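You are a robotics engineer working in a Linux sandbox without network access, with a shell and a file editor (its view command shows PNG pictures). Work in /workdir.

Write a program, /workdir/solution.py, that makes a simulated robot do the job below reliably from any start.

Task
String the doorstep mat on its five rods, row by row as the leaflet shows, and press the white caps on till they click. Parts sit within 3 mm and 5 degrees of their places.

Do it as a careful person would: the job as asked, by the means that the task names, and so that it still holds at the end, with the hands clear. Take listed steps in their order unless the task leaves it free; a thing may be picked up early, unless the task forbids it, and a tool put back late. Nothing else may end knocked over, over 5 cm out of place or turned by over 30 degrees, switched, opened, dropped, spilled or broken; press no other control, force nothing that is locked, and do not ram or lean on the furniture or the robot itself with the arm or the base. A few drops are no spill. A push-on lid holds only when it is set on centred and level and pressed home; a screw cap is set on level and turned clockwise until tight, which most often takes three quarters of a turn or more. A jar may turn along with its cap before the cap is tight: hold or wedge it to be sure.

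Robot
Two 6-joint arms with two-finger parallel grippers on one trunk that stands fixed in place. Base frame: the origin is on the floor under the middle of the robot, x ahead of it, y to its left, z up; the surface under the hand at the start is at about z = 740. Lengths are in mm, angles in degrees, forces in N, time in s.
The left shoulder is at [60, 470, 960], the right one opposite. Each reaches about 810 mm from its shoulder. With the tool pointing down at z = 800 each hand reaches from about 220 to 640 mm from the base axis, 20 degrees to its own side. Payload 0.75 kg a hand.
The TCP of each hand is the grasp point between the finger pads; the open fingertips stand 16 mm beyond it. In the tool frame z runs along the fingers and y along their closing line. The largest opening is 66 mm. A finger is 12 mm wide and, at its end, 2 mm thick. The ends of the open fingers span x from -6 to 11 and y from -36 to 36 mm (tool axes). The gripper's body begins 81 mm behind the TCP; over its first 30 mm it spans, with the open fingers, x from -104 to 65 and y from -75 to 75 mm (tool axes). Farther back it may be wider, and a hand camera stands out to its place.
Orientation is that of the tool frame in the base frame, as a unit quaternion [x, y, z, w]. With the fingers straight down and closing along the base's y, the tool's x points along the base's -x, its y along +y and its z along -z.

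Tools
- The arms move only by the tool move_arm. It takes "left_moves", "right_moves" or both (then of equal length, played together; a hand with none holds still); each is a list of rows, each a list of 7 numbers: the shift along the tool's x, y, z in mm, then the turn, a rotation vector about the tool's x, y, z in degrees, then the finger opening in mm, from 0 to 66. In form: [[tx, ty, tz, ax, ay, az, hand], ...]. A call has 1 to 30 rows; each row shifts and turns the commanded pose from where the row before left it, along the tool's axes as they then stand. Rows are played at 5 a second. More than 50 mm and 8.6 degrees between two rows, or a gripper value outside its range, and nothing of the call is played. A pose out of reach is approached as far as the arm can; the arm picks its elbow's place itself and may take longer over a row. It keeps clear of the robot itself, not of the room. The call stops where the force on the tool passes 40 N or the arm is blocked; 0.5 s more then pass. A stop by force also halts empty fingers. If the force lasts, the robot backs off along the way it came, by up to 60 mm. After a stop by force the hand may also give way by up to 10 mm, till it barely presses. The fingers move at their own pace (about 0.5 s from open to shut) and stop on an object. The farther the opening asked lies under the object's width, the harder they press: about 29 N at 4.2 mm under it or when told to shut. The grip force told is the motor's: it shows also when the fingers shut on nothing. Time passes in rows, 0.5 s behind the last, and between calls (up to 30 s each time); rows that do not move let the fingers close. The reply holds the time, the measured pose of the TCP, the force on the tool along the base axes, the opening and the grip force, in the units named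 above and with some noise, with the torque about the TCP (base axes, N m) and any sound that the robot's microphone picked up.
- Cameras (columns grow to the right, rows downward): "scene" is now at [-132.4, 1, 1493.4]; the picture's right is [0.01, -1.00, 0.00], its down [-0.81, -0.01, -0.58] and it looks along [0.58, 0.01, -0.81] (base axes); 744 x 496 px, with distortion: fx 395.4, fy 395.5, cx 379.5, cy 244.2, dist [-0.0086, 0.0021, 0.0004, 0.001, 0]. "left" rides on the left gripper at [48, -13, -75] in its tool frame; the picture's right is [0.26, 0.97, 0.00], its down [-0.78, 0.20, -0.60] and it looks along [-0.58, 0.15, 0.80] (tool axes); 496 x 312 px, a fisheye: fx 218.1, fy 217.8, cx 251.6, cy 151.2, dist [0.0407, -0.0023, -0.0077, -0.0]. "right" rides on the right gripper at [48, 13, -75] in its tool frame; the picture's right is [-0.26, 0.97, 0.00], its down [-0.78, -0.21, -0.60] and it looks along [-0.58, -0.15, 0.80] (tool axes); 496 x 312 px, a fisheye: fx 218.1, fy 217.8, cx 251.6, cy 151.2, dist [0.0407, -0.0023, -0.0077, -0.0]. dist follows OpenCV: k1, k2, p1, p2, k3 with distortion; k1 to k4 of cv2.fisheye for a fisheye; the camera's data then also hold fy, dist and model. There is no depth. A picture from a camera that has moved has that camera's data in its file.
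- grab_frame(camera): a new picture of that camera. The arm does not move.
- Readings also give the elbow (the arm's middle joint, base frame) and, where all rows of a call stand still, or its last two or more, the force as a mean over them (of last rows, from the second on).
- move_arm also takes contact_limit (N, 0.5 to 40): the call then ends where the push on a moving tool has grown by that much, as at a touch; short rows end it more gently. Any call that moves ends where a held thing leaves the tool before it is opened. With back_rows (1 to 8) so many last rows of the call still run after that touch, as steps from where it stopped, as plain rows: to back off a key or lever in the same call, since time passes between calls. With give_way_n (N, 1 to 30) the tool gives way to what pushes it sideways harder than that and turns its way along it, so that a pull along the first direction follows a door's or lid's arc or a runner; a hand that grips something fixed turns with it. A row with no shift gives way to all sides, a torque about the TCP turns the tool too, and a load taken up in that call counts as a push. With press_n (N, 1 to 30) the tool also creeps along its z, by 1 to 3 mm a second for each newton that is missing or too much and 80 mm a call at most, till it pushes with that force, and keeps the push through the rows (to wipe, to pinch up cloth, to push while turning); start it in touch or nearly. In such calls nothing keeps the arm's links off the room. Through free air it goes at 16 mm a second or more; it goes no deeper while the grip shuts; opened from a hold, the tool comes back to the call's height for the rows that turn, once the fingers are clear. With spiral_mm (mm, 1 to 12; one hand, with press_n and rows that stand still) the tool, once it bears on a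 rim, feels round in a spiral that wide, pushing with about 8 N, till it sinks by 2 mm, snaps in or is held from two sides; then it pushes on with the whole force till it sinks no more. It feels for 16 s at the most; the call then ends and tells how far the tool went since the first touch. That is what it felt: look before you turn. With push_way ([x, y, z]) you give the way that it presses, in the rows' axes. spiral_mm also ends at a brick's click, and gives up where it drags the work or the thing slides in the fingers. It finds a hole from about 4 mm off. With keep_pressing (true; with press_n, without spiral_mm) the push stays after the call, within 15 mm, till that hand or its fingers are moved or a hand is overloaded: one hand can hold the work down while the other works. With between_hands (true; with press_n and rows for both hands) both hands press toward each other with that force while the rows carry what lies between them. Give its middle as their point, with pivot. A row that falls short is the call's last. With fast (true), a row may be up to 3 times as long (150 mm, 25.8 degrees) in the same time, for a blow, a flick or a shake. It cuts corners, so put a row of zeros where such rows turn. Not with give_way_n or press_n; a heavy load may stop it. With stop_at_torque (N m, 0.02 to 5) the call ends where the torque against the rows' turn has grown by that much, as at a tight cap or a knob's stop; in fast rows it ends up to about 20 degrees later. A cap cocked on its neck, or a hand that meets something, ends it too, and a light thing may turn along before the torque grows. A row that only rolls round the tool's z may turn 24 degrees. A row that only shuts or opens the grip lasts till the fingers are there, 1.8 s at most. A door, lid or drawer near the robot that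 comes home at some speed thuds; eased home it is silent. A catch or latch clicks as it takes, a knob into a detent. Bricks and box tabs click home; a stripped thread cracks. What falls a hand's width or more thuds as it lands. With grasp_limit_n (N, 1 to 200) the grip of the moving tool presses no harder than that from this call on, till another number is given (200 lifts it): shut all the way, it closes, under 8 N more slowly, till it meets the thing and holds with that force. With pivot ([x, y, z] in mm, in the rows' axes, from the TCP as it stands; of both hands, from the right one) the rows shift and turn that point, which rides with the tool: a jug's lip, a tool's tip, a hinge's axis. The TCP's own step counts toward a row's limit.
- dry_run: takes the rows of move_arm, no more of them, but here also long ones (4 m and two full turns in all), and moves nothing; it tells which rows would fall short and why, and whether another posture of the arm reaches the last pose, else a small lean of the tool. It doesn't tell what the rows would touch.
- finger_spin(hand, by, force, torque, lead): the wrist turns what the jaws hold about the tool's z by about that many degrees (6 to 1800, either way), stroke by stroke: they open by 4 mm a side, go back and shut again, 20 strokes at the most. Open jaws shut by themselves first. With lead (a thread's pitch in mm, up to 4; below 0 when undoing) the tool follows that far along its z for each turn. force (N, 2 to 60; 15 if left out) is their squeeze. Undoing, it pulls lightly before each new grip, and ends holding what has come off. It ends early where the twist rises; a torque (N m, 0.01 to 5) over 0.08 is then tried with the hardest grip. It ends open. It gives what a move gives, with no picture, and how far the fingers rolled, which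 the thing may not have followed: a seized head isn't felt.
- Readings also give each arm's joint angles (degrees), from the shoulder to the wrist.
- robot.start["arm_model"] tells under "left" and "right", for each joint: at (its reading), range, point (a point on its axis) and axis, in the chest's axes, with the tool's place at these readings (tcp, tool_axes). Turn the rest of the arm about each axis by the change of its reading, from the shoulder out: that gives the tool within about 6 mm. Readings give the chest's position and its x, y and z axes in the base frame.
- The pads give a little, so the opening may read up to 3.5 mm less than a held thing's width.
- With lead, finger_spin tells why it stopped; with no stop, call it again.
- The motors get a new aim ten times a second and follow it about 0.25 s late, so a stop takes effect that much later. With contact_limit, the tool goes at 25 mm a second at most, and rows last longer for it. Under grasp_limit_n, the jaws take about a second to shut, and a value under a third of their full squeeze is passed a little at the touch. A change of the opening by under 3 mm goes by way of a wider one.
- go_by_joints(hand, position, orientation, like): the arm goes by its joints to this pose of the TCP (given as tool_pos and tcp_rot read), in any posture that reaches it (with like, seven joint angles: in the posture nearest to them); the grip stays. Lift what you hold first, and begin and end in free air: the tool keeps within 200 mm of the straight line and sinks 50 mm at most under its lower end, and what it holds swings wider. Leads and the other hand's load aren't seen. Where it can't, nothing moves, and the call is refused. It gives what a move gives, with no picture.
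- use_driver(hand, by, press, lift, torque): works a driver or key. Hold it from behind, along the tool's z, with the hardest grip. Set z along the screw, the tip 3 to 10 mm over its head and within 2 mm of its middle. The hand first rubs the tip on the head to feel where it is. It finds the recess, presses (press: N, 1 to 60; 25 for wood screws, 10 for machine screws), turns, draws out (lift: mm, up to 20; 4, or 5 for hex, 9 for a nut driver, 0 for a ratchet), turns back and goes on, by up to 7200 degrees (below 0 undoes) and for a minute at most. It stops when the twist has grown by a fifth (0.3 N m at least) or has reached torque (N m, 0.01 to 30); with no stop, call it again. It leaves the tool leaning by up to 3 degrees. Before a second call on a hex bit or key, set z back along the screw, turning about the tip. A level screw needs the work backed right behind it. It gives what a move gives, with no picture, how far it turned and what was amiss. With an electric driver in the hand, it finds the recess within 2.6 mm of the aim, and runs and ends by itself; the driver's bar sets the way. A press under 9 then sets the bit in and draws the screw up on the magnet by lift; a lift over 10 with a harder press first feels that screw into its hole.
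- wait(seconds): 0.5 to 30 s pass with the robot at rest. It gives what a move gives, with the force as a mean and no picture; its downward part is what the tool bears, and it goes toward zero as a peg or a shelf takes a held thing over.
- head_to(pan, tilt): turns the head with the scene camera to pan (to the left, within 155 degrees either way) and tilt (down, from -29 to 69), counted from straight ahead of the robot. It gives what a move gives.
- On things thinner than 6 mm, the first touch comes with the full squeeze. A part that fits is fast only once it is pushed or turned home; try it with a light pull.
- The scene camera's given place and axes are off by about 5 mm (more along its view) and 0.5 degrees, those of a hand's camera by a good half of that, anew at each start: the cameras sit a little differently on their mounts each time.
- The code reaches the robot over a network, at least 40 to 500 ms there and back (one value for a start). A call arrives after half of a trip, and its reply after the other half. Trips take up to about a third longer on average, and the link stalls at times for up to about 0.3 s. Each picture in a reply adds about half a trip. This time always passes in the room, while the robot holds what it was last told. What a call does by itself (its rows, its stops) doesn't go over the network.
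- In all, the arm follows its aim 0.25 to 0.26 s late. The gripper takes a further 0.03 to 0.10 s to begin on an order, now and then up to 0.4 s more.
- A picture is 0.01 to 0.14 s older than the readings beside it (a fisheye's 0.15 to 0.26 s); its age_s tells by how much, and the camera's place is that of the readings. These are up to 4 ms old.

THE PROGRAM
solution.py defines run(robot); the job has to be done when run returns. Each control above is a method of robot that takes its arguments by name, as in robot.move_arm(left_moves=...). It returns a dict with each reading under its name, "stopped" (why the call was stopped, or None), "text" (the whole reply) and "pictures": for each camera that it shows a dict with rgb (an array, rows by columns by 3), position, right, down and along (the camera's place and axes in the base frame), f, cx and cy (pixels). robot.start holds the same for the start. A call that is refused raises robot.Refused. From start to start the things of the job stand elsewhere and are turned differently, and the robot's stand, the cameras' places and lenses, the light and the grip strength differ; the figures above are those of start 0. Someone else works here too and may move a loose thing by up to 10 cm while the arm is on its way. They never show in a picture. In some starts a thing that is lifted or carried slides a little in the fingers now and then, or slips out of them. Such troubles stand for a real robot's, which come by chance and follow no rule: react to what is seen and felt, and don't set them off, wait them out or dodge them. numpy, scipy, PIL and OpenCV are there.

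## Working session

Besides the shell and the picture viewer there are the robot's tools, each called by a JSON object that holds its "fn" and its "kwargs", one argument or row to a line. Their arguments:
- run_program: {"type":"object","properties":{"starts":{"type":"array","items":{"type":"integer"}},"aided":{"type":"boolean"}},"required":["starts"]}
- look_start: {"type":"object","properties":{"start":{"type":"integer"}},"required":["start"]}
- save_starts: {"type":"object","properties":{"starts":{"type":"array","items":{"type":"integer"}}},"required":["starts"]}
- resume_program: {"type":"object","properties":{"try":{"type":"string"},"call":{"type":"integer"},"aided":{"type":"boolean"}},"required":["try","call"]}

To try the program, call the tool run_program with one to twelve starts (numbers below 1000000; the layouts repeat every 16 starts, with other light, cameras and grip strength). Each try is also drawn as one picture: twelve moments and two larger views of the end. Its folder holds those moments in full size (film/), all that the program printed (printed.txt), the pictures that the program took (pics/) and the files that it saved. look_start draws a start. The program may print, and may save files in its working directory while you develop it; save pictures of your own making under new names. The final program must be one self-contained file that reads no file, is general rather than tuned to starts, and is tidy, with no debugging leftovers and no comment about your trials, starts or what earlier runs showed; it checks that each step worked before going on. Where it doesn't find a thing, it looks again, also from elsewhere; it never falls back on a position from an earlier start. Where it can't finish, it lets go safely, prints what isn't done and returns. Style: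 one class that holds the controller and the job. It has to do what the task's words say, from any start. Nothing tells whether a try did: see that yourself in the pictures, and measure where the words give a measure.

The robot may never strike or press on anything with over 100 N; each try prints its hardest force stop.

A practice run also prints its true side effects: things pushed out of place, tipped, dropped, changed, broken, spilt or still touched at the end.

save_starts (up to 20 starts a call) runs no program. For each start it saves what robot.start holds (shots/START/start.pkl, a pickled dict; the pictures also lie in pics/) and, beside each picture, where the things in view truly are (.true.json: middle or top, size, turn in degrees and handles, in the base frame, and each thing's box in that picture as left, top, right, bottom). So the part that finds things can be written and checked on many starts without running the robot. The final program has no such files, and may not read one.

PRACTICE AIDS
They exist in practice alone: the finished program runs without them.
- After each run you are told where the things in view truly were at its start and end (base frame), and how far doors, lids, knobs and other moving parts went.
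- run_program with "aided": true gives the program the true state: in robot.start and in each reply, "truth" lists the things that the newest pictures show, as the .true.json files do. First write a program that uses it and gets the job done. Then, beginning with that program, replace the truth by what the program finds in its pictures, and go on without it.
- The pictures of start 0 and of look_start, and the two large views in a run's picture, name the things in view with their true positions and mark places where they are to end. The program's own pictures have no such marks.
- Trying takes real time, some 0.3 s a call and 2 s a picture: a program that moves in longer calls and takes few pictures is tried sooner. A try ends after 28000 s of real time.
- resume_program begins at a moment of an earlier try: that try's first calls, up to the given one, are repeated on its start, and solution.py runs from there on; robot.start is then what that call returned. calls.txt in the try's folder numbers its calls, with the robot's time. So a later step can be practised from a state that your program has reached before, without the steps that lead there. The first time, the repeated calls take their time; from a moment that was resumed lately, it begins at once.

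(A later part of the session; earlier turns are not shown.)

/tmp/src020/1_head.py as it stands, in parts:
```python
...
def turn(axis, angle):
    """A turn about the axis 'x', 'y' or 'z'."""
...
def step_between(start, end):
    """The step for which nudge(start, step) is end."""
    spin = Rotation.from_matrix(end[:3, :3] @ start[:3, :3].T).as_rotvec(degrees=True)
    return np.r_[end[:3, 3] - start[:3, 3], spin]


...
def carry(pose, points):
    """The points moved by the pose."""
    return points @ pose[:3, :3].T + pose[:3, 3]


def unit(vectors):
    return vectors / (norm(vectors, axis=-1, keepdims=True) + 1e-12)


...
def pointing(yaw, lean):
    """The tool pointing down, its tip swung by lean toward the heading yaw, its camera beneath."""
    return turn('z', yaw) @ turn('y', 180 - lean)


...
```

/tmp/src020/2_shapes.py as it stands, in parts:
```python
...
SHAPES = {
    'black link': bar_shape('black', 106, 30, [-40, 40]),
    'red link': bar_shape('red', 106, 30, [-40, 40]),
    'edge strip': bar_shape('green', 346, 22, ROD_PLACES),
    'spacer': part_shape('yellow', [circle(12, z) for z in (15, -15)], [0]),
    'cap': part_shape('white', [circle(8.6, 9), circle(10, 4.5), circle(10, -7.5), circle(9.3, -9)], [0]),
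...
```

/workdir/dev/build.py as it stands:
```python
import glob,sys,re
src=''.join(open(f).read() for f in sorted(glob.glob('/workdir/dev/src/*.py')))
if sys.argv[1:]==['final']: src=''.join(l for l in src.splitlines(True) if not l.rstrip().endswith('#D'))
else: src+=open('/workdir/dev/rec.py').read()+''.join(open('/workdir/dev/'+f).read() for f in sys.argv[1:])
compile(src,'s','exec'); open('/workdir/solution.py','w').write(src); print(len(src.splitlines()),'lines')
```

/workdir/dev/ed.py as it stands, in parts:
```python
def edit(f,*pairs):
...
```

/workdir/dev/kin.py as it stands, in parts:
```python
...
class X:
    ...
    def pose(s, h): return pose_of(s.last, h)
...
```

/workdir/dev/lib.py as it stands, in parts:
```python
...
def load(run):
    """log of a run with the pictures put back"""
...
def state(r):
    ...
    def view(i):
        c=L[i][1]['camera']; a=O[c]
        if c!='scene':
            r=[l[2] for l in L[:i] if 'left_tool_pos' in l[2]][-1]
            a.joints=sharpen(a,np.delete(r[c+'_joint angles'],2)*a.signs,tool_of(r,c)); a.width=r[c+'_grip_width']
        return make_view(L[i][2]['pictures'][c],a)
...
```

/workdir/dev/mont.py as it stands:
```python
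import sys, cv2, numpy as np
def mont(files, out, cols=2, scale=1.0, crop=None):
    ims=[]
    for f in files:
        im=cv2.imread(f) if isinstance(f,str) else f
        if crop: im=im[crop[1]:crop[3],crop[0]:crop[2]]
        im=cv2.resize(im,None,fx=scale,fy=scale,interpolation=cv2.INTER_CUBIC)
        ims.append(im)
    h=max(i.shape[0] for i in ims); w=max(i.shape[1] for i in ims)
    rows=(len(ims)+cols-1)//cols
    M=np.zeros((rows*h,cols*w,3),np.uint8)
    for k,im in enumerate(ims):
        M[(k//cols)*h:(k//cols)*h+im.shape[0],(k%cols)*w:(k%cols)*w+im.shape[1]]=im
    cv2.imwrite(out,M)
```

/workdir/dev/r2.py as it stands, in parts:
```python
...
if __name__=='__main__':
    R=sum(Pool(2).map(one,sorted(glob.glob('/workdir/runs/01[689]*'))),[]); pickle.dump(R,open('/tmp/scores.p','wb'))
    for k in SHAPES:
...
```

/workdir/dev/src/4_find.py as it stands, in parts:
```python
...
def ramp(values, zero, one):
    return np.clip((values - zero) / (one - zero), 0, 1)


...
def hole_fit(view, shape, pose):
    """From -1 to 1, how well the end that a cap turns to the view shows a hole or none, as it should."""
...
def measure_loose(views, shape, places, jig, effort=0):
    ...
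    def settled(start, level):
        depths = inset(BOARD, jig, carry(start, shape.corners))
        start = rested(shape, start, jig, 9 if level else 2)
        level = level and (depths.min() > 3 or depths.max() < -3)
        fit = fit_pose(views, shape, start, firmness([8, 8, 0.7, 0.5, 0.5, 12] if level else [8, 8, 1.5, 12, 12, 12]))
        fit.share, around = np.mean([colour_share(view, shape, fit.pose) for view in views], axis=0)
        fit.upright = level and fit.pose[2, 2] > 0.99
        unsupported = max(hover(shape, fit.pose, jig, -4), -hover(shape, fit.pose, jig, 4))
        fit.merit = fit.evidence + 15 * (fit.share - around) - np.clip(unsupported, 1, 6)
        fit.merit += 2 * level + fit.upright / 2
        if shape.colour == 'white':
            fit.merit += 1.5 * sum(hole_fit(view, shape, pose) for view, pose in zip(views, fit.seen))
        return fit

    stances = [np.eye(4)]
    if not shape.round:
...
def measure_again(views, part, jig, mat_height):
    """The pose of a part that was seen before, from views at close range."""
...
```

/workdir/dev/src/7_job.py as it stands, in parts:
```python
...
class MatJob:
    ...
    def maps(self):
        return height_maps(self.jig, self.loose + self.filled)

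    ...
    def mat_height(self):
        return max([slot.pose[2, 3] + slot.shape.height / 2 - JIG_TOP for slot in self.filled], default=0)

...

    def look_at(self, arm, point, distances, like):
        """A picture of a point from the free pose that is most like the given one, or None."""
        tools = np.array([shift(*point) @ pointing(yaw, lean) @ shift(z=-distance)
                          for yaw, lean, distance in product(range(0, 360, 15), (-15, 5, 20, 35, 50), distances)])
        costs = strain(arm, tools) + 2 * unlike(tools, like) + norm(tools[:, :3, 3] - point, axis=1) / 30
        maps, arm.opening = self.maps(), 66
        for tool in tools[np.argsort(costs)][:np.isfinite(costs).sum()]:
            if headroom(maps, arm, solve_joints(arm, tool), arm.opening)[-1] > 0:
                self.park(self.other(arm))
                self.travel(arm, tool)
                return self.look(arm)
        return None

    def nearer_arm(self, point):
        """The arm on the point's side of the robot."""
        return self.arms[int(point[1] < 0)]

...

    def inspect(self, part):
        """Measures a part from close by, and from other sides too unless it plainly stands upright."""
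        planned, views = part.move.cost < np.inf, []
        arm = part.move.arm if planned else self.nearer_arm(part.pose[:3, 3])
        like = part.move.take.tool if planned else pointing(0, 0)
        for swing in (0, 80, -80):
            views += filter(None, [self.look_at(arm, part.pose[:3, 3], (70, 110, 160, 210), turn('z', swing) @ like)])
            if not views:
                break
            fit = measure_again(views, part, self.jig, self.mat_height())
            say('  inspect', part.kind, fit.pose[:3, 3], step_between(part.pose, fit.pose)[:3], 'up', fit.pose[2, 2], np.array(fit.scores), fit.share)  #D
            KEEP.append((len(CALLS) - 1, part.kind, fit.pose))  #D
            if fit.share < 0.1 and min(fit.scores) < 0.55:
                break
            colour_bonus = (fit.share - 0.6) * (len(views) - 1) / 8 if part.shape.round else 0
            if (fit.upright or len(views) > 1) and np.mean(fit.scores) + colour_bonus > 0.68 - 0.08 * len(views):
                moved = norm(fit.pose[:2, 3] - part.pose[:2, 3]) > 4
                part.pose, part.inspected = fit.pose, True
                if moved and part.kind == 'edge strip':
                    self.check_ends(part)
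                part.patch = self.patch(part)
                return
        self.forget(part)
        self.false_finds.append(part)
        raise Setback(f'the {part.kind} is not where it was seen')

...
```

```bash
cd /workdir/dev; awk '$1>=915 && $1<=1110' ../runs/022_start251/log.txt | grep -v 'travel' | awk '$2!="glide" || ($1>=950 && $1<=990)' | cut -c1-150 | awk '$2=="depth" && $1>990 {printf "%s ",$3; next} {print}' | head -130
```

```text
915   near [-0.62 0.09 -0.22 0.01 -0.06 -0.03] [0.73 0.73]
915   near share 0.98
917   gripped 19.00 20.00
920   held [-0.55 -0.08 -0.50 -0.06 -0.09 0.04] [0.64] at [454.3 -476.5 789.3]
923   held [-0.00 -0.15 0.20 -0.01 -0.50 0.01] [0.71] at [558.4 -101.6 958.3]
923   probe (0, 0) 0.89 12.00
925    depth -0.99 False
926    depth 2.35 False
927    depth 5.67 False
928    depth 8.55 False
929    depth 11.56 False
930    depth 12.64 True
934   changes [0.00 0.05]
934   sits cap scene [-0.06 0.10 -0.36] 0.69 0.50
935   changes [0.00 0.05]
935   sits cap scene [-0.00 -0.00 -0.02] 0.10 0.50
937   inspect cap [286.2 -485.9 750.1] [1.7 4.4 1.0] up -0.00 [0.62] 1.00
939   inspect cap [286.4 -485.8 750.1] [1.9 4.5 1.1] up 0.00 [0.56 0.54] 1.00
939 PLAN 6 cap [286.4 -485.8 750.1] right 4.22 rods [-11.7 0.0 9.7] lean 29 59 depth 12 t 1393
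943   near [0.08 0.08 -0.42 0.01 -0.00 -0.08] [0.54]
943   near share 1.00
948   near [0.04 0.03 -0.48 0.01 -0.00 0.01] [0.53 0.51]
948   near share 1.00
950   gripped 18.70 20.00
951     glide [0.0 0.0 34.4] miss [1.9 1.1 1.9 0.4 -0.7 -0.1] F [4.2 0.6 -5.2] w 18.70 q3 126.55
953   held [-2.5 0.1 3.4 -0.0 -4.1 0.0] [0.66] at [288.1 -483.6 781.5]
956   held [0.02 0.02 -0.04 -0.01 -0.29 0.02] [0.59] at [556.8 -182.2 956.2]
956   probe (0, 0) 2.54 12.00
957     glide [-0.4 1.7 -7.1] miss [0.8 0.1 1.1 -0.1 -0.1 -0.1] F [14.9 3.2 -0.3] w 18.50 q3 50.60
958     glide [-0.8 -0.1 -4.0] miss [0.1 0.1 1.7 -0.1 -0.3 0.1] F [14.1 2.8 -0.5] w 18.50 q3 51.12
958    depth -4.75 False
959     glide [-0.1 -0.1 -4.0] miss [-0.34 0.92 -0.40 0.20 -0.19 -0.19] F [13.6 3.2 -0.7] w 18.50 q3 52.29
959    depth -0.35 False
960     glide [0.3 -0.9 -4.0] miss [-0.3 0.9 3.6 0.3 -0.2 0.0] F [-12.1 -2.5 3.5] w 18.50 q3 52.09
960    depth 0.06 False
961     glide [0.3 -0.9 -4.0] miss [-0.1 1.0 3.9 0.5 -0.3 0.1] F [-11.8 -2.0 7.2] w 18.50 q3 51.89
961    depth 0.15 False
962     glide [0.1 -1.0 -4.0] miss [-0.1 1.0 3.8 0.7 0.1 -0.1] F [7.3 0.8 13.0] w 18.50 q3 52.13
962    depth 0.34 False
963     glide [0.1 -1.0 20.3] miss [-0.6 -0.9 -10.4 -1.4 0.7 0.1] F [-4.7 0.1 -3.7] w 18.50 q3 49.42
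965   held [0.2 -0.1 0.0 0.0 1.0 -0.0] [0.77] at [555.9 -181.2 953.0]
965   probe (0, 0) 1.60 12.00
966     glide [0.5 0.8 -4.2] miss [-0.63 -0.61 -1.00 -0.08 -0.19 0.14] F [12.9 2.8 0.4] w 18.50 q3 51.72
967     glide [0.6 0.6 -4.0] miss [0.1 -0.7 -2.1 0.1 0.5 -0.1] F [-13.1 -2.8 1.5] w 18.50 q3 51.90
967    depth 1.14 False
968     glide [-0.1 0.7 -4.0] miss [1.3 -0.7 4.0 0.3 -0.1 -0.1] F [-4.9 -3.0 4.3] w 18.50 q3 51.85
968    depth 1.11 False
969     glide [-1.3 0.7 -4.0] miss [2.1 -0.5 3.6 0.6 -0.2 -0.4] F [3.1 -2.8 9.5] w 18.50 q3 52.11
969    depth 1.49 False
970     glide [-2.1 0.5 21.5] miss [-3.0 2.8 -10.2 -1.2 0.5 0.5] F [-1.9 -0.4 -4.0] w 18.50 q3 50.28
972   held [-0.09 -0.04 -0.13 -0.01 -0.52 0.02] [0.66] at [553.5 -177.9 953.8]
972   probe (2, 0.5) 1.65 12.00
973     glide [3.9 -4.5 -4.3] miss [-0.7 1.1 3.8 0.3 -0.3 0.2] F [14.4 2.6 0.6] w 18.50 q3 50.80
974     glide [0.7 -1.1 -3.8] miss [-0.3 -0.9 -1.7 -0.1 0.1 -0.0] F [-0.4 0.0 1.9] w 18.50 q3 51.16
975     glide [0.3 0.9 -4.0] miss [0.38 -0.87 0.57 -0.09 0.21 -0.20] F [-1.8 -0.6 1.6] w 18.50 q3 51.33
975    depth -0.85 False
976     glide [-0.4 0.9 -4.0] miss [1.0 -1.3 -0.7 -0.0 -0.1 0.0] F [3.4 -1.1 4.0] w 18.50 q3 51.42
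976    depth 3.86 False
977     glide [-1.0 1.3 -4.0] miss [2.2 -1.7 2.8 0.2 -0.4 -0.2] F [5.0 -3.2 6.4] w 18.50 q3 51.68
977    depth 5.06 False
978     glide [0.0 0.0 -4.0] miss [0.6 -0.0 3.8 0.5 -0.1 -0.2] F [6.2 -3.5 9.7] w 18.50 q3 52.01
978    depth 5.25 False
979     glide [-2.8 1.7 25.2] miss [-4.9 2.7 -9.5 -0.6 0.6 0.2] F [-0.7 -0.4 -4.5] w 18.50 q3 51.43
981   held [0.00 -0.04 -0.08 -0.02 -0.05 0.04] [0.73] at [552.8 -179.7 954.3]
981   probe (-2, -0.5) 1.60 12.00
982     glide [2.7 0.7 -5.0] miss [-0.44 0.04 -0.77 -0.40 0.69 0.41] F [-12.5 -2.7 -0.5] w 18.50 q3 50.44
983     glide [0.4 -0.0 -4.0] miss [1.4 0.6 2.2 0.3 -1.0 -0.1] F [15.2 2.8 -0.1] w 18.50 q3 52.28
983    depth -3.45 False
984     glide [-1.4 -0.6 -4.0] miss [-0.4 -0.2 1.7 0.1 -0.2 0.0] F [1.2 0.2 2.0] w 18.50 q3 52.58
984    depth -1.11 False
985     glide [0.4 0.2 -4.0] miss [-0.3 -0.1 2.8 0.3 0.0 -0.0] F [-10.2 -2.2 4.2] w 18.50 q3 52.61
985    depth 0.09 False
986     glide [0.3 0.1 -4.0] miss [0.3 0.4 3.9 0.4 -0.1 -0.0] F [-11.7 -3.5 6.3] w 18.50 q3 52.51
986    depth 0.19 False
987     glide [-0.3 -0.4 -4.0] miss [0.5 0.7 3.9 0.5 -0.3 0.0] F [-0.2 -0.4 9.4] w 18.50 q3 52.42
987    depth 0.27 False
988     glide [-0.5 -0.7 20.3] miss [-0.9 -0.0 -14.6 -1.1 1.0 -0.0] F [-1.4 -0.3 -3.8] w 18.50 q3 50.69
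989     glide [0.0 0.0 19.9] miss [-0.64 0.08 -0.60 0.02 0.02 -0.05] F [-1.2 -0.6 -4.3] w 18.50 q3 48.73
994   held [0.17 0.04 0.10 -0.00 0.79 -0.00] [0.79] at [556.0 -179.8 953.6]
994   probe (0, 2) 1.62 12.00
-5.40 -1.35 0.85 1.36 1002   held [-0.07 0.05 -0.05 -0.01 0.08 0.01] [0.79] at [557.0 -179.5 956.6]
1002   probe (0, -2) 1.65 12.00
-6.79 0.78 1.08 1.99 1010   held [-0.00 -0.05 -0.09 -0.02 -0.26 0.05] [0.78] at [551.8 -180.3 955.5]
1010   probe (4, 0) 1.66 12.00
-1.61 2.14 4.72 7.22 8.85 12.28 12.47 12.72 12.82 12.82 13.01 12.88 12.80 13.00 13.57 13.57 14.56 1035   held [-1.2 0.1 -0.7 -0.0 -0.4 0.0] [0.81] at [557.1 -180.2 958.9]
1035   probe (-4, 0) 1.76 12.00
-4.97 0.18 0.36 0.47 0.47 0.56 1049   held [-0.10 -0.01 -0.04 -0.03 -0.03 0.05] [0.80] at [556.4 -179.1 956.6]
1049   probe (2.5, -2) 1.66 11.29
-5.43 3.97 7.48 9.01 12.09 12.10 12.58 12.77 12.57 12.57 12.45 12.55 12.91 13.00 13.41 13.59 14.11 1075   held [-1.2 -0.0 -0.8 -0.0 -1.1 0.0] [0.75] at [556.5 -181.6 958.1]
1075   probe (-2.5, 2) 1.72 11.17
-3.06 -0.05 0.18 0.63 1082 SETBACK the cap does not go on
1085   held [0.11 -0.10 -0.04 -0.03 -0.22 0.08] [0.76] at [555.4 -179.2 970.0]
1094   changes [0.00]
1094   sits cap scene [-0.01 -0.01 -0.03] 0.11 0.50
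1096   search [377.6 -20.3 763.0] True 142
1096   found cap [374.1 -26.8 758.0] 0.20 right
1098   inspect cap [373.4 -26.4 758.0] [-0.69 0.35 0.01] up 1.00 [0.40] 0.99
1100   inspect cap [373.2 -25.9 758.7] [-0.92 0.92 0.75] up -0.02 [0.62 0.53] 1.00
1100 PLAN 6 cap [373.2 -25.9 758.7] right 4.86 rods [15.0 0.0 2.8] lean 20 69 depth 11 t 1577
1104   near [0.94 -0.57 -0.18 0.07 0.06 0.18] [0.57]
1104   near share 0.79
1110   near [1.2 -0.8 -0.7 0.1 0.1 0.1] [0.57 0.55]
1110   near share 0.79
```

```bash
cd /workdir/dev; export OMP_NUM_THREADS=1; awk '($1>=1010 && $1<=1035) || ($1>=1110)' ../runs/022_start251/log.txt | grep -v 'travel' | cut -c1-150 ; cat tkeep.py; python - <<'EOF'
import pickle
L=pickle.load(open('/workdir/runs/022_start251/log.pkl','rb'))
for i in (939,948,953,956,965,1010,1035,1075,1085,1100):
    print(i,[(t['centre'],t['yaw'],t['tilt']) for t in L[i][2].get('truth',[]) if t['name']=='rod cap' and abs(t['centre'][2]-931)>1])
print(L[1028][2]['text'])
EOF
python tkeep.py 022_start251:939,953,956,1035,1075,1085
```

```text
1010   held [-0.00 -0.05 -0.09 -0.02 -0.26 0.05] [0.78] at [551.8 -180.3 955.5]
1010   probe (4, 0) 1.66 12.00
1011     glide [6.1 -4.1 -6.5] miss [-0.3 1.1 -1.4 -0.2 0.4 -0.0] F [-12.6 -3.5 -1.1] w 18.50 q3 51.01
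1012     glide [0.3 -1.1 -4.0] miss [0.48 0.13 0.99 0.17 -0.66 0.28] F [4.0 0.8 2.6] w 18.50 q3 51.70
1012    depth -1.61 False
1013     glide [-0.5 -0.1 -4.0] miss [-0.28 0.33 0.25 0.11 -0.03 0.06] F [0.6 1.1 1.9] w 18.50 q3 52.17
1013    depth 2.14 False
1014     glide [0.3 -0.3 -4.0] miss [0.8 -0.2 1.4 0.1 -0.1 -0.2] F [3.0 0.7 3.1] w 18.50 q3 52.40
1014    depth 4.72 False
1015     glide [0.0 0.0 -4.0] miss [0.9 -0.7 1.5 -0.0 -0.1 -0.2] F [3.0 0.3 4.0] w 18.50 q3 52.54
1015    depth 7.22 False
1016     glide [0.0 0.0 -4.0] miss [0.3 -0.7 2.4 0.1 -0.0 -0.1] F [3.0 -2.2 4.5] w 18.50 q3 52.79
1016    depth 8.85 False
1017     glide [0.0 0.0 -4.0] miss [-0.05 -0.62 0.57 0.32 -0.01 -0.13] F [4.7 -1.8 6.3] w 18.50 q3 53.52
1017    depth 12.28 False
1018     glide [0.0 0.0 -4.0] miss [0.3 -0.1 3.8 0.5 -0.1 -0.1] F [7.3 -2.2 9.1] w 18.50 q3 53.77
1018    depth 12.47 False
1019     glide [0.0 0.0 -4.0] miss [0.9 0.5 3.7 0.1 -0.3 -0.1] F [3.5 -2.6 10.4] w 18.50 q3 53.83
1019    depth 12.72 False
1020     glide [0.0 0.0 -4.0] miss [0.4 -0.0 3.9 0.4 -0.2 -0.0] F [4.5 -2.9 13.0] w 18.50 q3 54.09
1020    depth 12.82 False
1021     glide [0.0 0.0 -4.0] miss [0.9 -0.1 4.0 0.3 -0.1 -0.2] F [-3.1 -6.2 14.8] w 18.50 q3 54.17
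1021    depth 12.82 False
1022     glide [0.0 0.0 -4.0] miss [0.5 0.1 3.8 0.2 -0.3 0.0] F [-0.5 -7.7 18.4] w 18.50 q3 54.20
1022    depth 13.01 False
1023     glide [0.0 0.0 -4.0] miss [1.0 -0.1 4.1 0.3 -0.4 -0.1] F [2.2 -6.4 19.6] w 18.50 q3 54.23
1023    depth 12.88 False
1024     glide [0.0 0.0 -4.0] miss [0.5 0.1 4.1 0.2 -0.3 -0.1] F [2.6 -5.7 21.3] w 18.50 q3 54.39
1024    depth 12.80 False
1025     glide [0.0 0.0 -4.0] miss [0.6 0.0 3.8 0.3 -0.1 -0.1] F [-0.9 -6.0 22.3] w 18.50 q3 54.50
1025    depth 13.00 False
1026     glide [0.0 0.0 -4.0] miss [0.5 0.0 3.4 0.7 -0.1 -0.2] F [6.8 -5.3 27.0] w 18.50 q3 55.03
1026    depth 13.57 False
1027     glide [0.0 0.0 -4.0] miss [0.3 0.2 4.0 0.1 -0.3 0.0] F [5.3 -4.8 27.6] w 18.50 q3 55.12
1027    depth 13.57 False
1028     glide [0.0 0.0 -4.0] miss [0.7 0.4 3.0 0.3 -0.3 -0.2] F [5.5 -4.4 29.6] w 18.70 q3 55.45
1028    depth 14.56 False
1029     glide [-8.6 1.3 34.6] miss [-4.7 0.4 -28.9 -3.3 1.2 0.9] F [-10.5 -4.4 1.3] w 18.70 q3 51.04
1030     glide [0.0 0.0 34.9] miss [-2.7 1.1 -17.9 -0.6 1.8 0.5] F [-3.9 -1.4 -3.9] w 18.70 q3 47.46
1031     glide [0.0 0.0 18.0] miss [-0.2 0.1 -3.3 -0.1 0.4 0.1] F [-0.9 -0.2 -4.4] w 18.70 q3 44.93
1033     glide [-1.5 -0.3 -11.6] miss [0.6 0.1 1.7 0.1 -0.0 0.0] F [4.6 0.5 1.6] w 18.70 q3 50.21
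1035   held [-1.2 0.1 -0.7 -0.0 -0.4 0.0] [0.81] at [557.1 -180.2 958.9]
1035   probe (-4, 0) 1.76 12.00
1110   near [1.2 -0.8 -0.7 0.1 0.1 0.1] [0.57 0.55]
1110   near share 0.79
1112   gripped 18.70 20.00
1113     glide [0.0 0.0 26.1] miss [-0.8 0.2 -1.9 -0.1 0.0 0.4] F [0.0 -0.1 -2.9] w 18.70 q3 53.11
1115   held [-1.1 -0.4 -2.1 0.0 3.0 -0.1] [0.80] at [373.2 -27.9 785.0]
1117     glide [-0.1 1.3 -10.0] miss [0.7 0.3 1.9 0.1 -0.4 0.2] F [0.3 0.7 2.1] w 18.70 q3 52.69
1119   held [0.2 -0.1 -0.1 -0.0 1.8 -0.1] [0.81] at [558.2 -180.7 956.7]
1119   probe (0, 0) 3.22 12.00
1120     glide [-0.6 -0.2 -8.2] miss [-0.8 1.1 -2.9 0.1 0.4 -0.2] F [4.9 0.4 1.1] w 18.70 q3 53.99
1121     glide [0.8 -1.1 -4.0] miss [-0.3 0.3 2.2 -0.2 -0.4 -0.0] F [0.2 -0.6 1.9] w 18.70 q3 54.02
1121    depth -1.29 False
1122     glide [0.3 -0.3 -4.0] miss [-0.41 0.06 0.13 -0.20 -0.11 0.12] F [-12.0 -2.0 0.2] w 18.70 q3 54.00
1122    depth 2.58 False
1123     glide [0.4 -0.1 -4.0] miss [-0.3 -0.1 1.9 0.1 -0.2 0.2] F [2.6 0.9 3.3] w 18.70 q3 54.12
1123    depth 4.67 False
1124     glide [0.0 0.0 -4.0] miss [-0.2 0.4 2.3 0.3 0.1 -0.2] F [3.2 2.0 2.8] w 18.70 q3 54.65
1124    depth 6.39 False
1125     glide [0.0 0.0 -4.0] miss [0.1 0.5 -1.0 -0.1 0.3 -0.0] F [0.9 1.1 3.0] w 18.70 q3 54.72
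1125    depth 11.42 False
1126     glide [0.0 0.0 -4.0] miss [0.5 0.2 3.6 0.3 -0.3 0.0] F [-6.4 -1.5 6.4] w 18.70 q3 54.74
1126    depth 11.82 False
1127     glide [0.0 0.0 -4.0] miss [0.3 0.1 3.9 0.4 -0.4 0.2] F [-0.3 0.6 7.2] w 18.70 q3 54.72
1127    depth 11.92 False
1128     glide [0.0 0.0 -4.0] miss [0.5 0.1 2.9 0.4 0.0 -0.1] F [-6.9 -3.0 10.0] w 18.70 q3 54.71
1128    depth 13.03 True
1130     glide [0.0 0.0 52.1] miss [-1.3 -0.3 -0.0 -0.3 0.3 0.1] F [-2.2 -0.5 -4.1] w 30.70 q3 52.10
1132   changes [0.00]
1132   sits cap scene [-0.01 0.12 -0.22] 0.66 0.50
from lib import *
def show(r,calls,s=1):
    S=state(r); ims=[]
    for c in calls:
        v=S.view(c); im=draw(v,[Record(shape=JIG if k=='jig' else SHAPES[k],pose=p) for i,k,p in S.keep if i==c],s)
        cv2.putText(im,'%s %d'%(r[9:],c),(5,15),0,0.5,(0,255,0)); ims.append(im)
    return ims
if __name__=='__main__':
    ims=[]
    for a in sys.argv[1:]: r,c=a.split(':'); ims+=show(r,map(int,c.split(',')))
    mont(ims,'/workdir/view/m0.png',cols=min(3,len(ims)))
939 [([285.0, -483.0, 750.0], 120.0, 90)]
948 [([285.0, -483.0, 750.0], 120.0, 90)]
953 [([287.0, -482.0, 786.0], 117.0, 91)]
956 [([557.0, -184.0, 955.0], 117.0, 175)]
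965 [([557.0, -184.0, 952.0], 117.0, 174)]
1010 [([552.0, -182.0, 955.0], 118.0, 176)]
1035 [([558.0, -182.0, 958.0], 120.0, 176)]
1075 [([557.0, -184.0, 957.0], 122.0, 176)]
1085 [([556.0, -182.0, 969.0], 122.0, 174)]
1100 [([371.0, -22.0, 759.0], 51.0, 87)]
t: 1486.4
left_tool_pos: [250.7, 525.8, 1044.0]
left_tcp_rot: [0.01, 0.999, -0.028, 0.012]
left_wrist_force: [-0.7, -0.2, -0.4]
left_moment: [-0.02, -0.02, 0.02]
left_grip_width: 30.4
left_grasp_force: 0.1
left_joint angles: [-19.8, -30.7, 0.0, 121.7, 3.5, 89.0, -21.0]
left_elbow: [-36.0, 436.0, 1247.9]
right_tool_pos: [567.2, -195.1, 932.4]
right_tcp_rot: [0.704, -0.516, -0.369, -0.32]
right_wrist_force: [5.5, -4.4, 29.6]
right_moment: [0.15, 0.31, 0.25]
right_grip_width: 18.7
right_grasp_force: 32.5
right_joint angles: [11.3, 49.0, 0.0, 55.4, 58.9, 83.8, -107.9]
right_elbow: [320.1, -417.9, 1112.1]
right joints allow a turn about the tool's z of: [280.0, -60.0]
chest position: [-0.4, -0.0, 960.0]
chest axes: [[1.0, 0.0, 0.0006], [0.0, 1.0, 0.0], [-0.0006, 0.0, 1.0]]
head pan, tilt: [-0.1, 50.0]
stops so far: 1, the hardest at 40 N
```

```bash
cd /workdir/dev; export OMP_NUM_THREADS=1; python tkeep.py 022_start251:937,939,943,953,956,1035; cat > r4.py <<'EOF'
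from lib import *
for d in sorted(glob.glob('/workdir/runs/01[689]*')+glob.glob('/workdir/runs/022*')):
    N=open(d+'/log.txt').read().splitlines(); I=[l.split() for l in N if ' inspect cap' in l]
    if not any(float(w[w.index('up')+1])<0.9 for w in I): continue
    S=state(os.path.basename(d)); K={i:p for i,k,p in S.keep if k=='cap'}; group=[]
    for l in N:
        w=l.split()
        if ' inspect cap' in l: group.append(int(w[0]))
        elif len(w)>1 and w[1] in('PLAN','SETBACK'):
            if group and w[1]=='PLAN' and K[group[-1]][2,2]<0.9:
                p=K[group[-1]]; V=[S.view(i) for i in group]
                T=[t for t in S.L[group[-1]][2].get('truth',[]) if t['name']=='rod cap' and norm(t['centre']-p[:3,3])<15]
                nxt=[int(m.split()[0]) for m in N if ' probe ' in m and int(m.split()[0])>group[-1]][:1]
                T2=[t['tilt'] for n in nxt for t in S.L[n][2].get('truth',[]) if t['name']=='rod cap' and t['centre'][2]>940]
                print(d[-4:],group,p[:3,3].round(),'up %.2f'%p[2,2],'facing',np.array([unit(carry(inv(p),v.eye))[2] for v in V]),'hole',np.array([float(hole_fit(v,SHAPES['cap'],p)) for v in V]),[(t['yaw'],t['tilt']) for t in T],'rods' if ' rods ' in l else 'rest',T2)
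            group=[]
EOF
python r4.py
```

```text
rt58 [975, 978] [ 285. -341.  751.] up 0.84 facing [0.53 0.63] hole [1. 1.] [(-16.0, 33)] rods [4]
rt59 [825, 827, 830] [ 295. -478.  751.] up -0.14 facing [-0.53 -0.36 -0.14] hole [1. 1. 0.] [(120.0, 90)] rods [2]
rt70 [926, 928] [ 290. -237.  751.] up 0.00 facing [0.6  0.13] hole [1. 0.] [(-88.0, 90)] rods [1]
rt89 [889, 891, 894] [ 536. -282.  759.] up -0.00 facing [-0.39 -0.09  0.  ] hole [0.81 0.   0.  ] [] rest []
rt89 [920, 922, 925] [408. -47. 759.] up -0.00 facing [ 0.06  0.65 -0.11] hole [0. 1. 0.] [] rods []
rt89 [994, 996] [ 485. -295.  759.] up -0.00 facing [-0.38 -0.05] hole [1. 0.] [(0.0, 87)] rods [9]
rt89 [1305, 1307] [349.  63. 759.] up -1.00 facing [-0.54 -0.66] hole [1. 1.] [(-105.0, 180)] rest [3]
rt89 [1558, 1560] [411.  36. 759.] up -0.00 facing [ 0.  -0.8] hole [0. 1.] [(0.0, 90)] rods [2]
rt89 [1581, 1583, 1586] [408.  37. 759.] up -0.00 facing [-0.19 -0.8   0.04] hole [0. 1. 0.] [(-10.0, 87)] rods [2]
rt95 [1185, 1187] [ 289. -402.  752.] up 0.84 facing [0.87 0.89] hole [1. 1.] [(65.0, 33)] rods []
rt95 [1207, 1209] [286. 438. 751.] up -0.18 facing [-0.08 -0.15] hole [0. 0.] [] rest []
t251 [937, 939] [ 286. -486.  750.] up 0.00 facing [-0.06 -0.12] hole [0. 0.] [(120.0, 90)] rods [175]
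t251 [1098, 1100] [373. -26. 759.] up -0.02 facing [0.02 0.12] hole [0. 0.] [(51.0, 87)] rods [2]
t302 [752, 754] [341.  -9. 759.] up 0.00 facing [-0.6   0.08] hole [1. 0.] [(-62.0, 87)] rods [3]
t319 [966, 968, 970] [375. -89. 759.] up 0.07 facing [ 0.71 -0.27  0.84] hole [1. 0. 1.] [(-35.0, 87)] rods [4]
t319 [1117, 1120] [ 291. -404.  751.] up 0.84 facing [0.56 0.7 ] hole [1. 1.] [(65.0, 32)] rods [3]
```

View /workdir/view/m0.png

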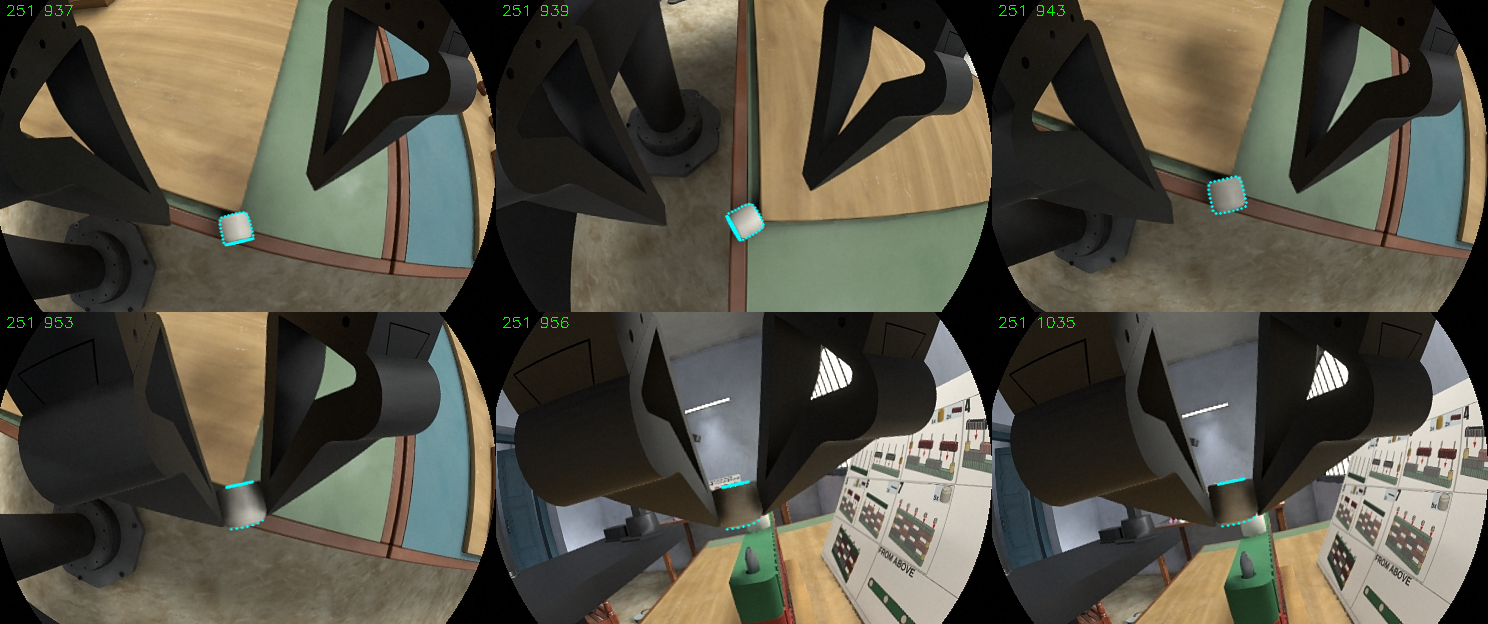

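```bash
cd /workdir/dev; export OMP_NUM_THREADS=1; cat > /tmp/e4.py <<'EOF'
from ed import edit
edit('4_find.py',
'''        fit.merit += 2 * level + fit.upright / 2
        if shape.colour == 'white':
            fit.merit += 1.5 * sum(hole_fit(view, shape, pose) for view, pose in zip(views, fit.seen))
''','''        fit.merit += 2 * level + fit.upright / 2
        fit.ends_known = True
        if shape.colour == 'white':
            holes = sum(hole_fit(view, shape, pose) for view, pose in zip(views, fit.seen))
            fit.merit, fit.ends_known = fit.merit + 1.5 * holes, holes > 0.5
''')
edit('7_job.py',
'''    def look_at(self, arm, point, distances, like):
        """A picture of a point from the free pose that is most like the given one, or None."""
''','''    def look_at(self, arm, point, distances, like, axis=None):
        """A picture of a point from the free pose most like the given one and, if need be, along an axis; or None."""
''',
'''        maps, arm.opening = self.maps(), 66
''','''        if axis is not None:
            costs += 20 * ramp(abs(unit((tools @ arm.mount)[:, :3, 3] - point) @ axis), 0.65, 0.25)
        maps, arm.opening = self.maps(), 66
''',
('    def inspect(self, part):','                moved = norm('),
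'''    def inspect(self, part):
        """Measures a part from close by, and from other sides too unless it plainly stands upright.

        Of a cap, one end has to be seen, to tell where its hole is.
        """
        planned, views, axis = part.move.cost < np.inf, [], None
        arm = part.move.arm if planned else self.nearer_arm(part.pose[:3, 3])
        like = part.move.take.tool if planned else pointing(0, 0)
        for swing in (0, 80, -80):
            view = self.look_at(arm, part.pose[:3, 3], (70, 110, 160, 210), turn('z', swing) @ like, axis)
            if not view:
                break
            views.append(view)
            fit = measure_again(views, part, self.jig, self.mat_height())
            say('  inspect', part.kind, fit.pose[:3, 3], step_between(part.pose, fit.pose)[:3], 'up', fit.pose[2, 2], np.array(fit.scores), fit.share, fit.ends_known)  #D
            KEEP.append((len(CALLS) - 1, part.kind, fit.pose))  #D
            if fit.share < 0.1 and min(fit.scores) < 0.55:
                break
            axis = None if fit.ends_known else fit.pose[:3, 2]
            views_needed = 3 if not fit.ends_known else 1 if fit.upright else 2
            colour_bonus = (fit.share - 0.6) * (len(views) - 1) / 8 if part.shape.round else 0
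            if len(views) >= views_needed and np.mean(fit.scores) + colour_bonus > 0.68 - 0.08 * len(views):
''')
EOF
PYTHONPATH=. python /tmp/e4.py
awk '$1>=885 && $1<=935 && $2!="glide" && $2!="travel"' ../runs/022_start1668/log.txt | cut -c1-140; echo; awk '$1>=950 && $1<=1000 && $2!="glide" && $2!="travel"' ../runs/022_start234/log.txt | cut -c1-140; python - <<'EOF'
import pickle
for r,a,b in (('1668',895,925),('234',960,995)):
  L=pickle.load(open('/workdir/runs/022_start%s/log.pkl'%r,'rb'))
  for i in range(a,b):
    if L[i][0]=='grab_frame': print(r,i,[(t['centre'],t['yaw'],t['tilt']) for t in L[i][2].get('truth',[]) if t['name']=='rod cap' and abs(t['centre'][2]-931)>1])
EOF
```

```text
889   changes [0.06 0.14 0.15]
889   sits cap scene [-0.02 -0.11 -0.22] 0.70 0.50
890   changes [0.06 0.13 0.15]
890   sits cap scene [-0.02 0.02 -0.10] 0.27 0.50
892   inspect cap [504.5 -383.8 757.7] [-0.7 1.1 -0.3] up 1.00 [0.59] 1.00
894   inspect cap [504.7 -385.1 757.9] [-0.44 -0.21 -0.08] up 1.00 [0.62 0.56] 0.99
894 PLAN 6 cap [504.7 -385.1 757.9] right 11.97 rods [-9.9 0.0 11.6] lean 49 50 depth 12 t 1432
899   near [0.96 0.07 -0.44 -0.10 -0.08 -0.06] [0.66]
899   near share 0.82
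904   near [0.70 0.28 -0.23 -0.11 -0.08 -0.12] [0.65 0.44]
904   near share 0.83
906   gripped 18.40 20.00
909   held [-2.0 0.2 -1.4 -0.0 2.2 -0.0] [0.55] at [507.7 -380.5 787.0]
912   held [-0.7 -0.0 0.6 0.0 -14.3 -0.0] [0.57] at [603.5 33.9 955.6]
912 SETBACK the cap sits badly in the fingers
915   held [-0.29 -0.13 -0.12 -0.01 -0.90 0.02] [0.46] at [603.8 33.1 968.1]
925   changes [0.00 0.13 0.15]
925   sits cap scene [-0.03 0.02 -0.13] 0.29 0.50
925   found cap [375.2 74.7 758.0] 0.47 scene
928   inspect cap [374.6 80.6 757.6] [-0.7 5.9 -0.4] up 1.00 [0.60] 0.89
931   inspect cap [375.9 75.5 756.8] [0.6 0.8 -1.2] up 1.00 [0.64 0.66] 0.91
931 PLAN 6 cap [375.9 75.5 756.8] left 5.31 rods [-8.0 0.0 13.9] lean 49 50 depth 12 t 1513

950    depth 11.27 False
951    depth 11.46 False
952    depth 11.57 False
953    depth 12.30 True
958   changes [0.01 0.02 0.06]
958   sits cap scene [-0.12 -0.04 -0.60] 0.70 0.50
959   changes [0.01 0.01 0.06]
959   sits cap scene [-0.02 -0.00 -0.11] 0.23 0.50
961   inspect cap [367.9 -94.1 757.8] [1.6 -0.8 -0.2] up 1.00 [0.69] 1.00
961 PLAN 6 cap [367.9 -94.1 757.8] right 3.96 rods [-3.5 0.0 12.7] lean 39 39 depth 12 t 1753
966   near [-1.1 0.4 -0.7 0.0 -0.0 0.1] [0.49]
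966   near share 0.99
970   near [-1.2 0.4 -0.7 0.1 0.0 0.2] [0.49 0.68]
970   near share 0.99
972   gripped 18.50 20.00
975   held [-1.3 0.1 -2.2 -0.0 8.7 0.0] [0.53] at [368.9 -94.8 786.6]
979   held [-1.0 -0.0 0.3 0.0 -21.3 -0.0] [0.61] at [556.4 -11.6 955.9]
979 SETBACK the cap sits badly in the fingers
982   held [0.17 -0.02 0.02 0.04 0.82 -0.03] [0.48] at [555.1 -12.2 967.5]
991   changes [0.00 0.01 0.06]
991   sits cap scene [-0.02 -0.00 -0.12] 0.24 0.50
991   found cap [406.1 -10.9 758.0] 0.48 scene
993   inspect cap [407.2 -12.4 757.8] [1.1 -1.5 -0.2] up 1.00 [0.66] 0.94
993 PLAN 6 cap [407.2 -12.4 757.8] right 3.96 rods [-3.5 0.0 12.7] lean 39 39 depth 12 t 1814
997   near [-0.32 0.83 -0.43 0.02 0.02 0.09] [0.55]
997   near share 1.00
1668 899 [([512.0, -512.0, 749.0], -173.0, 0), ([507.0, -384.0, 758.0], -145.0, 0)]
1668 904 [([512.0, -512.0, 749.0], -173.0, 0), ([507.0, -384.0, 758.0], -145.0, 0)]
1668 909 [([512.0, -512.0, 749.0], -173.0, 0), ([510.0, -380.0, 785.0], -145.0, 2)]
1668 912 [([512.0, -512.0, 749.0], -173.0, 0), ([605.0, 34.0, 953.0], -79.0, 2)]
1668 915 [([512.0, -512.0, 749.0], -173.0, 0), ([605.0, 33.0, 966.0], -79.0, 2)]
234 961 [([284.0, -342.0, 752.0], -16.0, 33), ([425.0, -347.0, 758.0], -48.0, 0), ([366.0, -98.0, 758.0], -19.0, 0)]
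234 966 [([284.0, -342.0, 752.0], -16.0, 33), ([425.0, -347.0, 758.0], -48.0, 0), ([366.0, -98.0, 758.0], -19.0, 0)]
234 970 [([284.0, -342.0, 752.0], -16.0, 33), ([425.0, -347.0, 758.0], -48.0, 0), ([366.0, -98.0, 758.0], -19.0, 0)]
234 975 [([284.0, -342.0, 752.0], -16.0, 33), ([425.0, -347.0, 758.0], -48.0, 0), ([367.0, -97.0, 785.0], -19.0, 0)]
234 979 [([284.0, -342.0, 752.0], -16.0, 33), ([425.0, -347.0, 758.0], -48.0, 0), ([559.0, -17.0, 954.0], -133.0, 8)]
234 982 [([284.0, -342.0, 752.0], -16.0, 33), ([425.0, -347.0, 758.0], -48.0, 0), ([558.0, -18.0, 965.0], -133.0, 8)]
234 991 [([284.0, -342.0, 752.0], -16.0, 33), ([425.0, -347.0, 758.0], -48.0, 0), ([407.0, -15.0, 758.0], -133.0, 0)]
234 993 [([284.0, -342.0, 752.0], -16.0, 33), ([425.0, -347.0, 758.0], -48.0, 0), ([407.0, -15.0, 758.0], -133.0, 0)]
```

```bash
cd /workdir/dev; export OMP_NUM_THREADS=1; cat > r5.py <<'EOF'
from lib import *
from multiprocessing import Pool
def one(d):
    S=state(os.path.basename(d)); K={i:p for i,k,p in S.keep if k=='cap'}; out=[]
    for l in open(d+'/log.txt'):
        if ' inspect cap' in l:
            i=int(l.split()[0]); v=S.view(i); p=K[i]
            out.append((d[-4:],i,p[2,2],unit(carry(inv(p),v.eye))[2],float(hole_fit(v,SHAPES['cap'],p))))
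    return out
if __name__=='__main__':
    R=sum(Pool(2).map(one,sorted(glob.glob('/workdir/runs/01[689]*')+glob.glob('/workdir/runs/022*'))),[])
    U=[r for r in R if r[2]>0.99]; print(len(U),np.histogram([r[4] for r in U],[-1.1,-.5,-.01,.01,.5,1.1])[0])
    print(np.sort([r[3] for r in U if r[4]==0]))
    print([(r[0],r[1],round(r[3],2),round(r[4],2)) for r in U if r[4]!=0 and r[4]<.5])
EOF
python r5.py
```

```text
234 [  0   0   3   0 231]
[0.31 0.33 0.35]
[]
```

```bash
cd /workdir/dev; cp -r src /tmp/src023; python build.py; python unused.py | grep -v nodoc
```

```text
1715 lines
unused def __init__
unused local tool self
unused local station self
unused local presence self
unused local set_hold self
undefined set()
```

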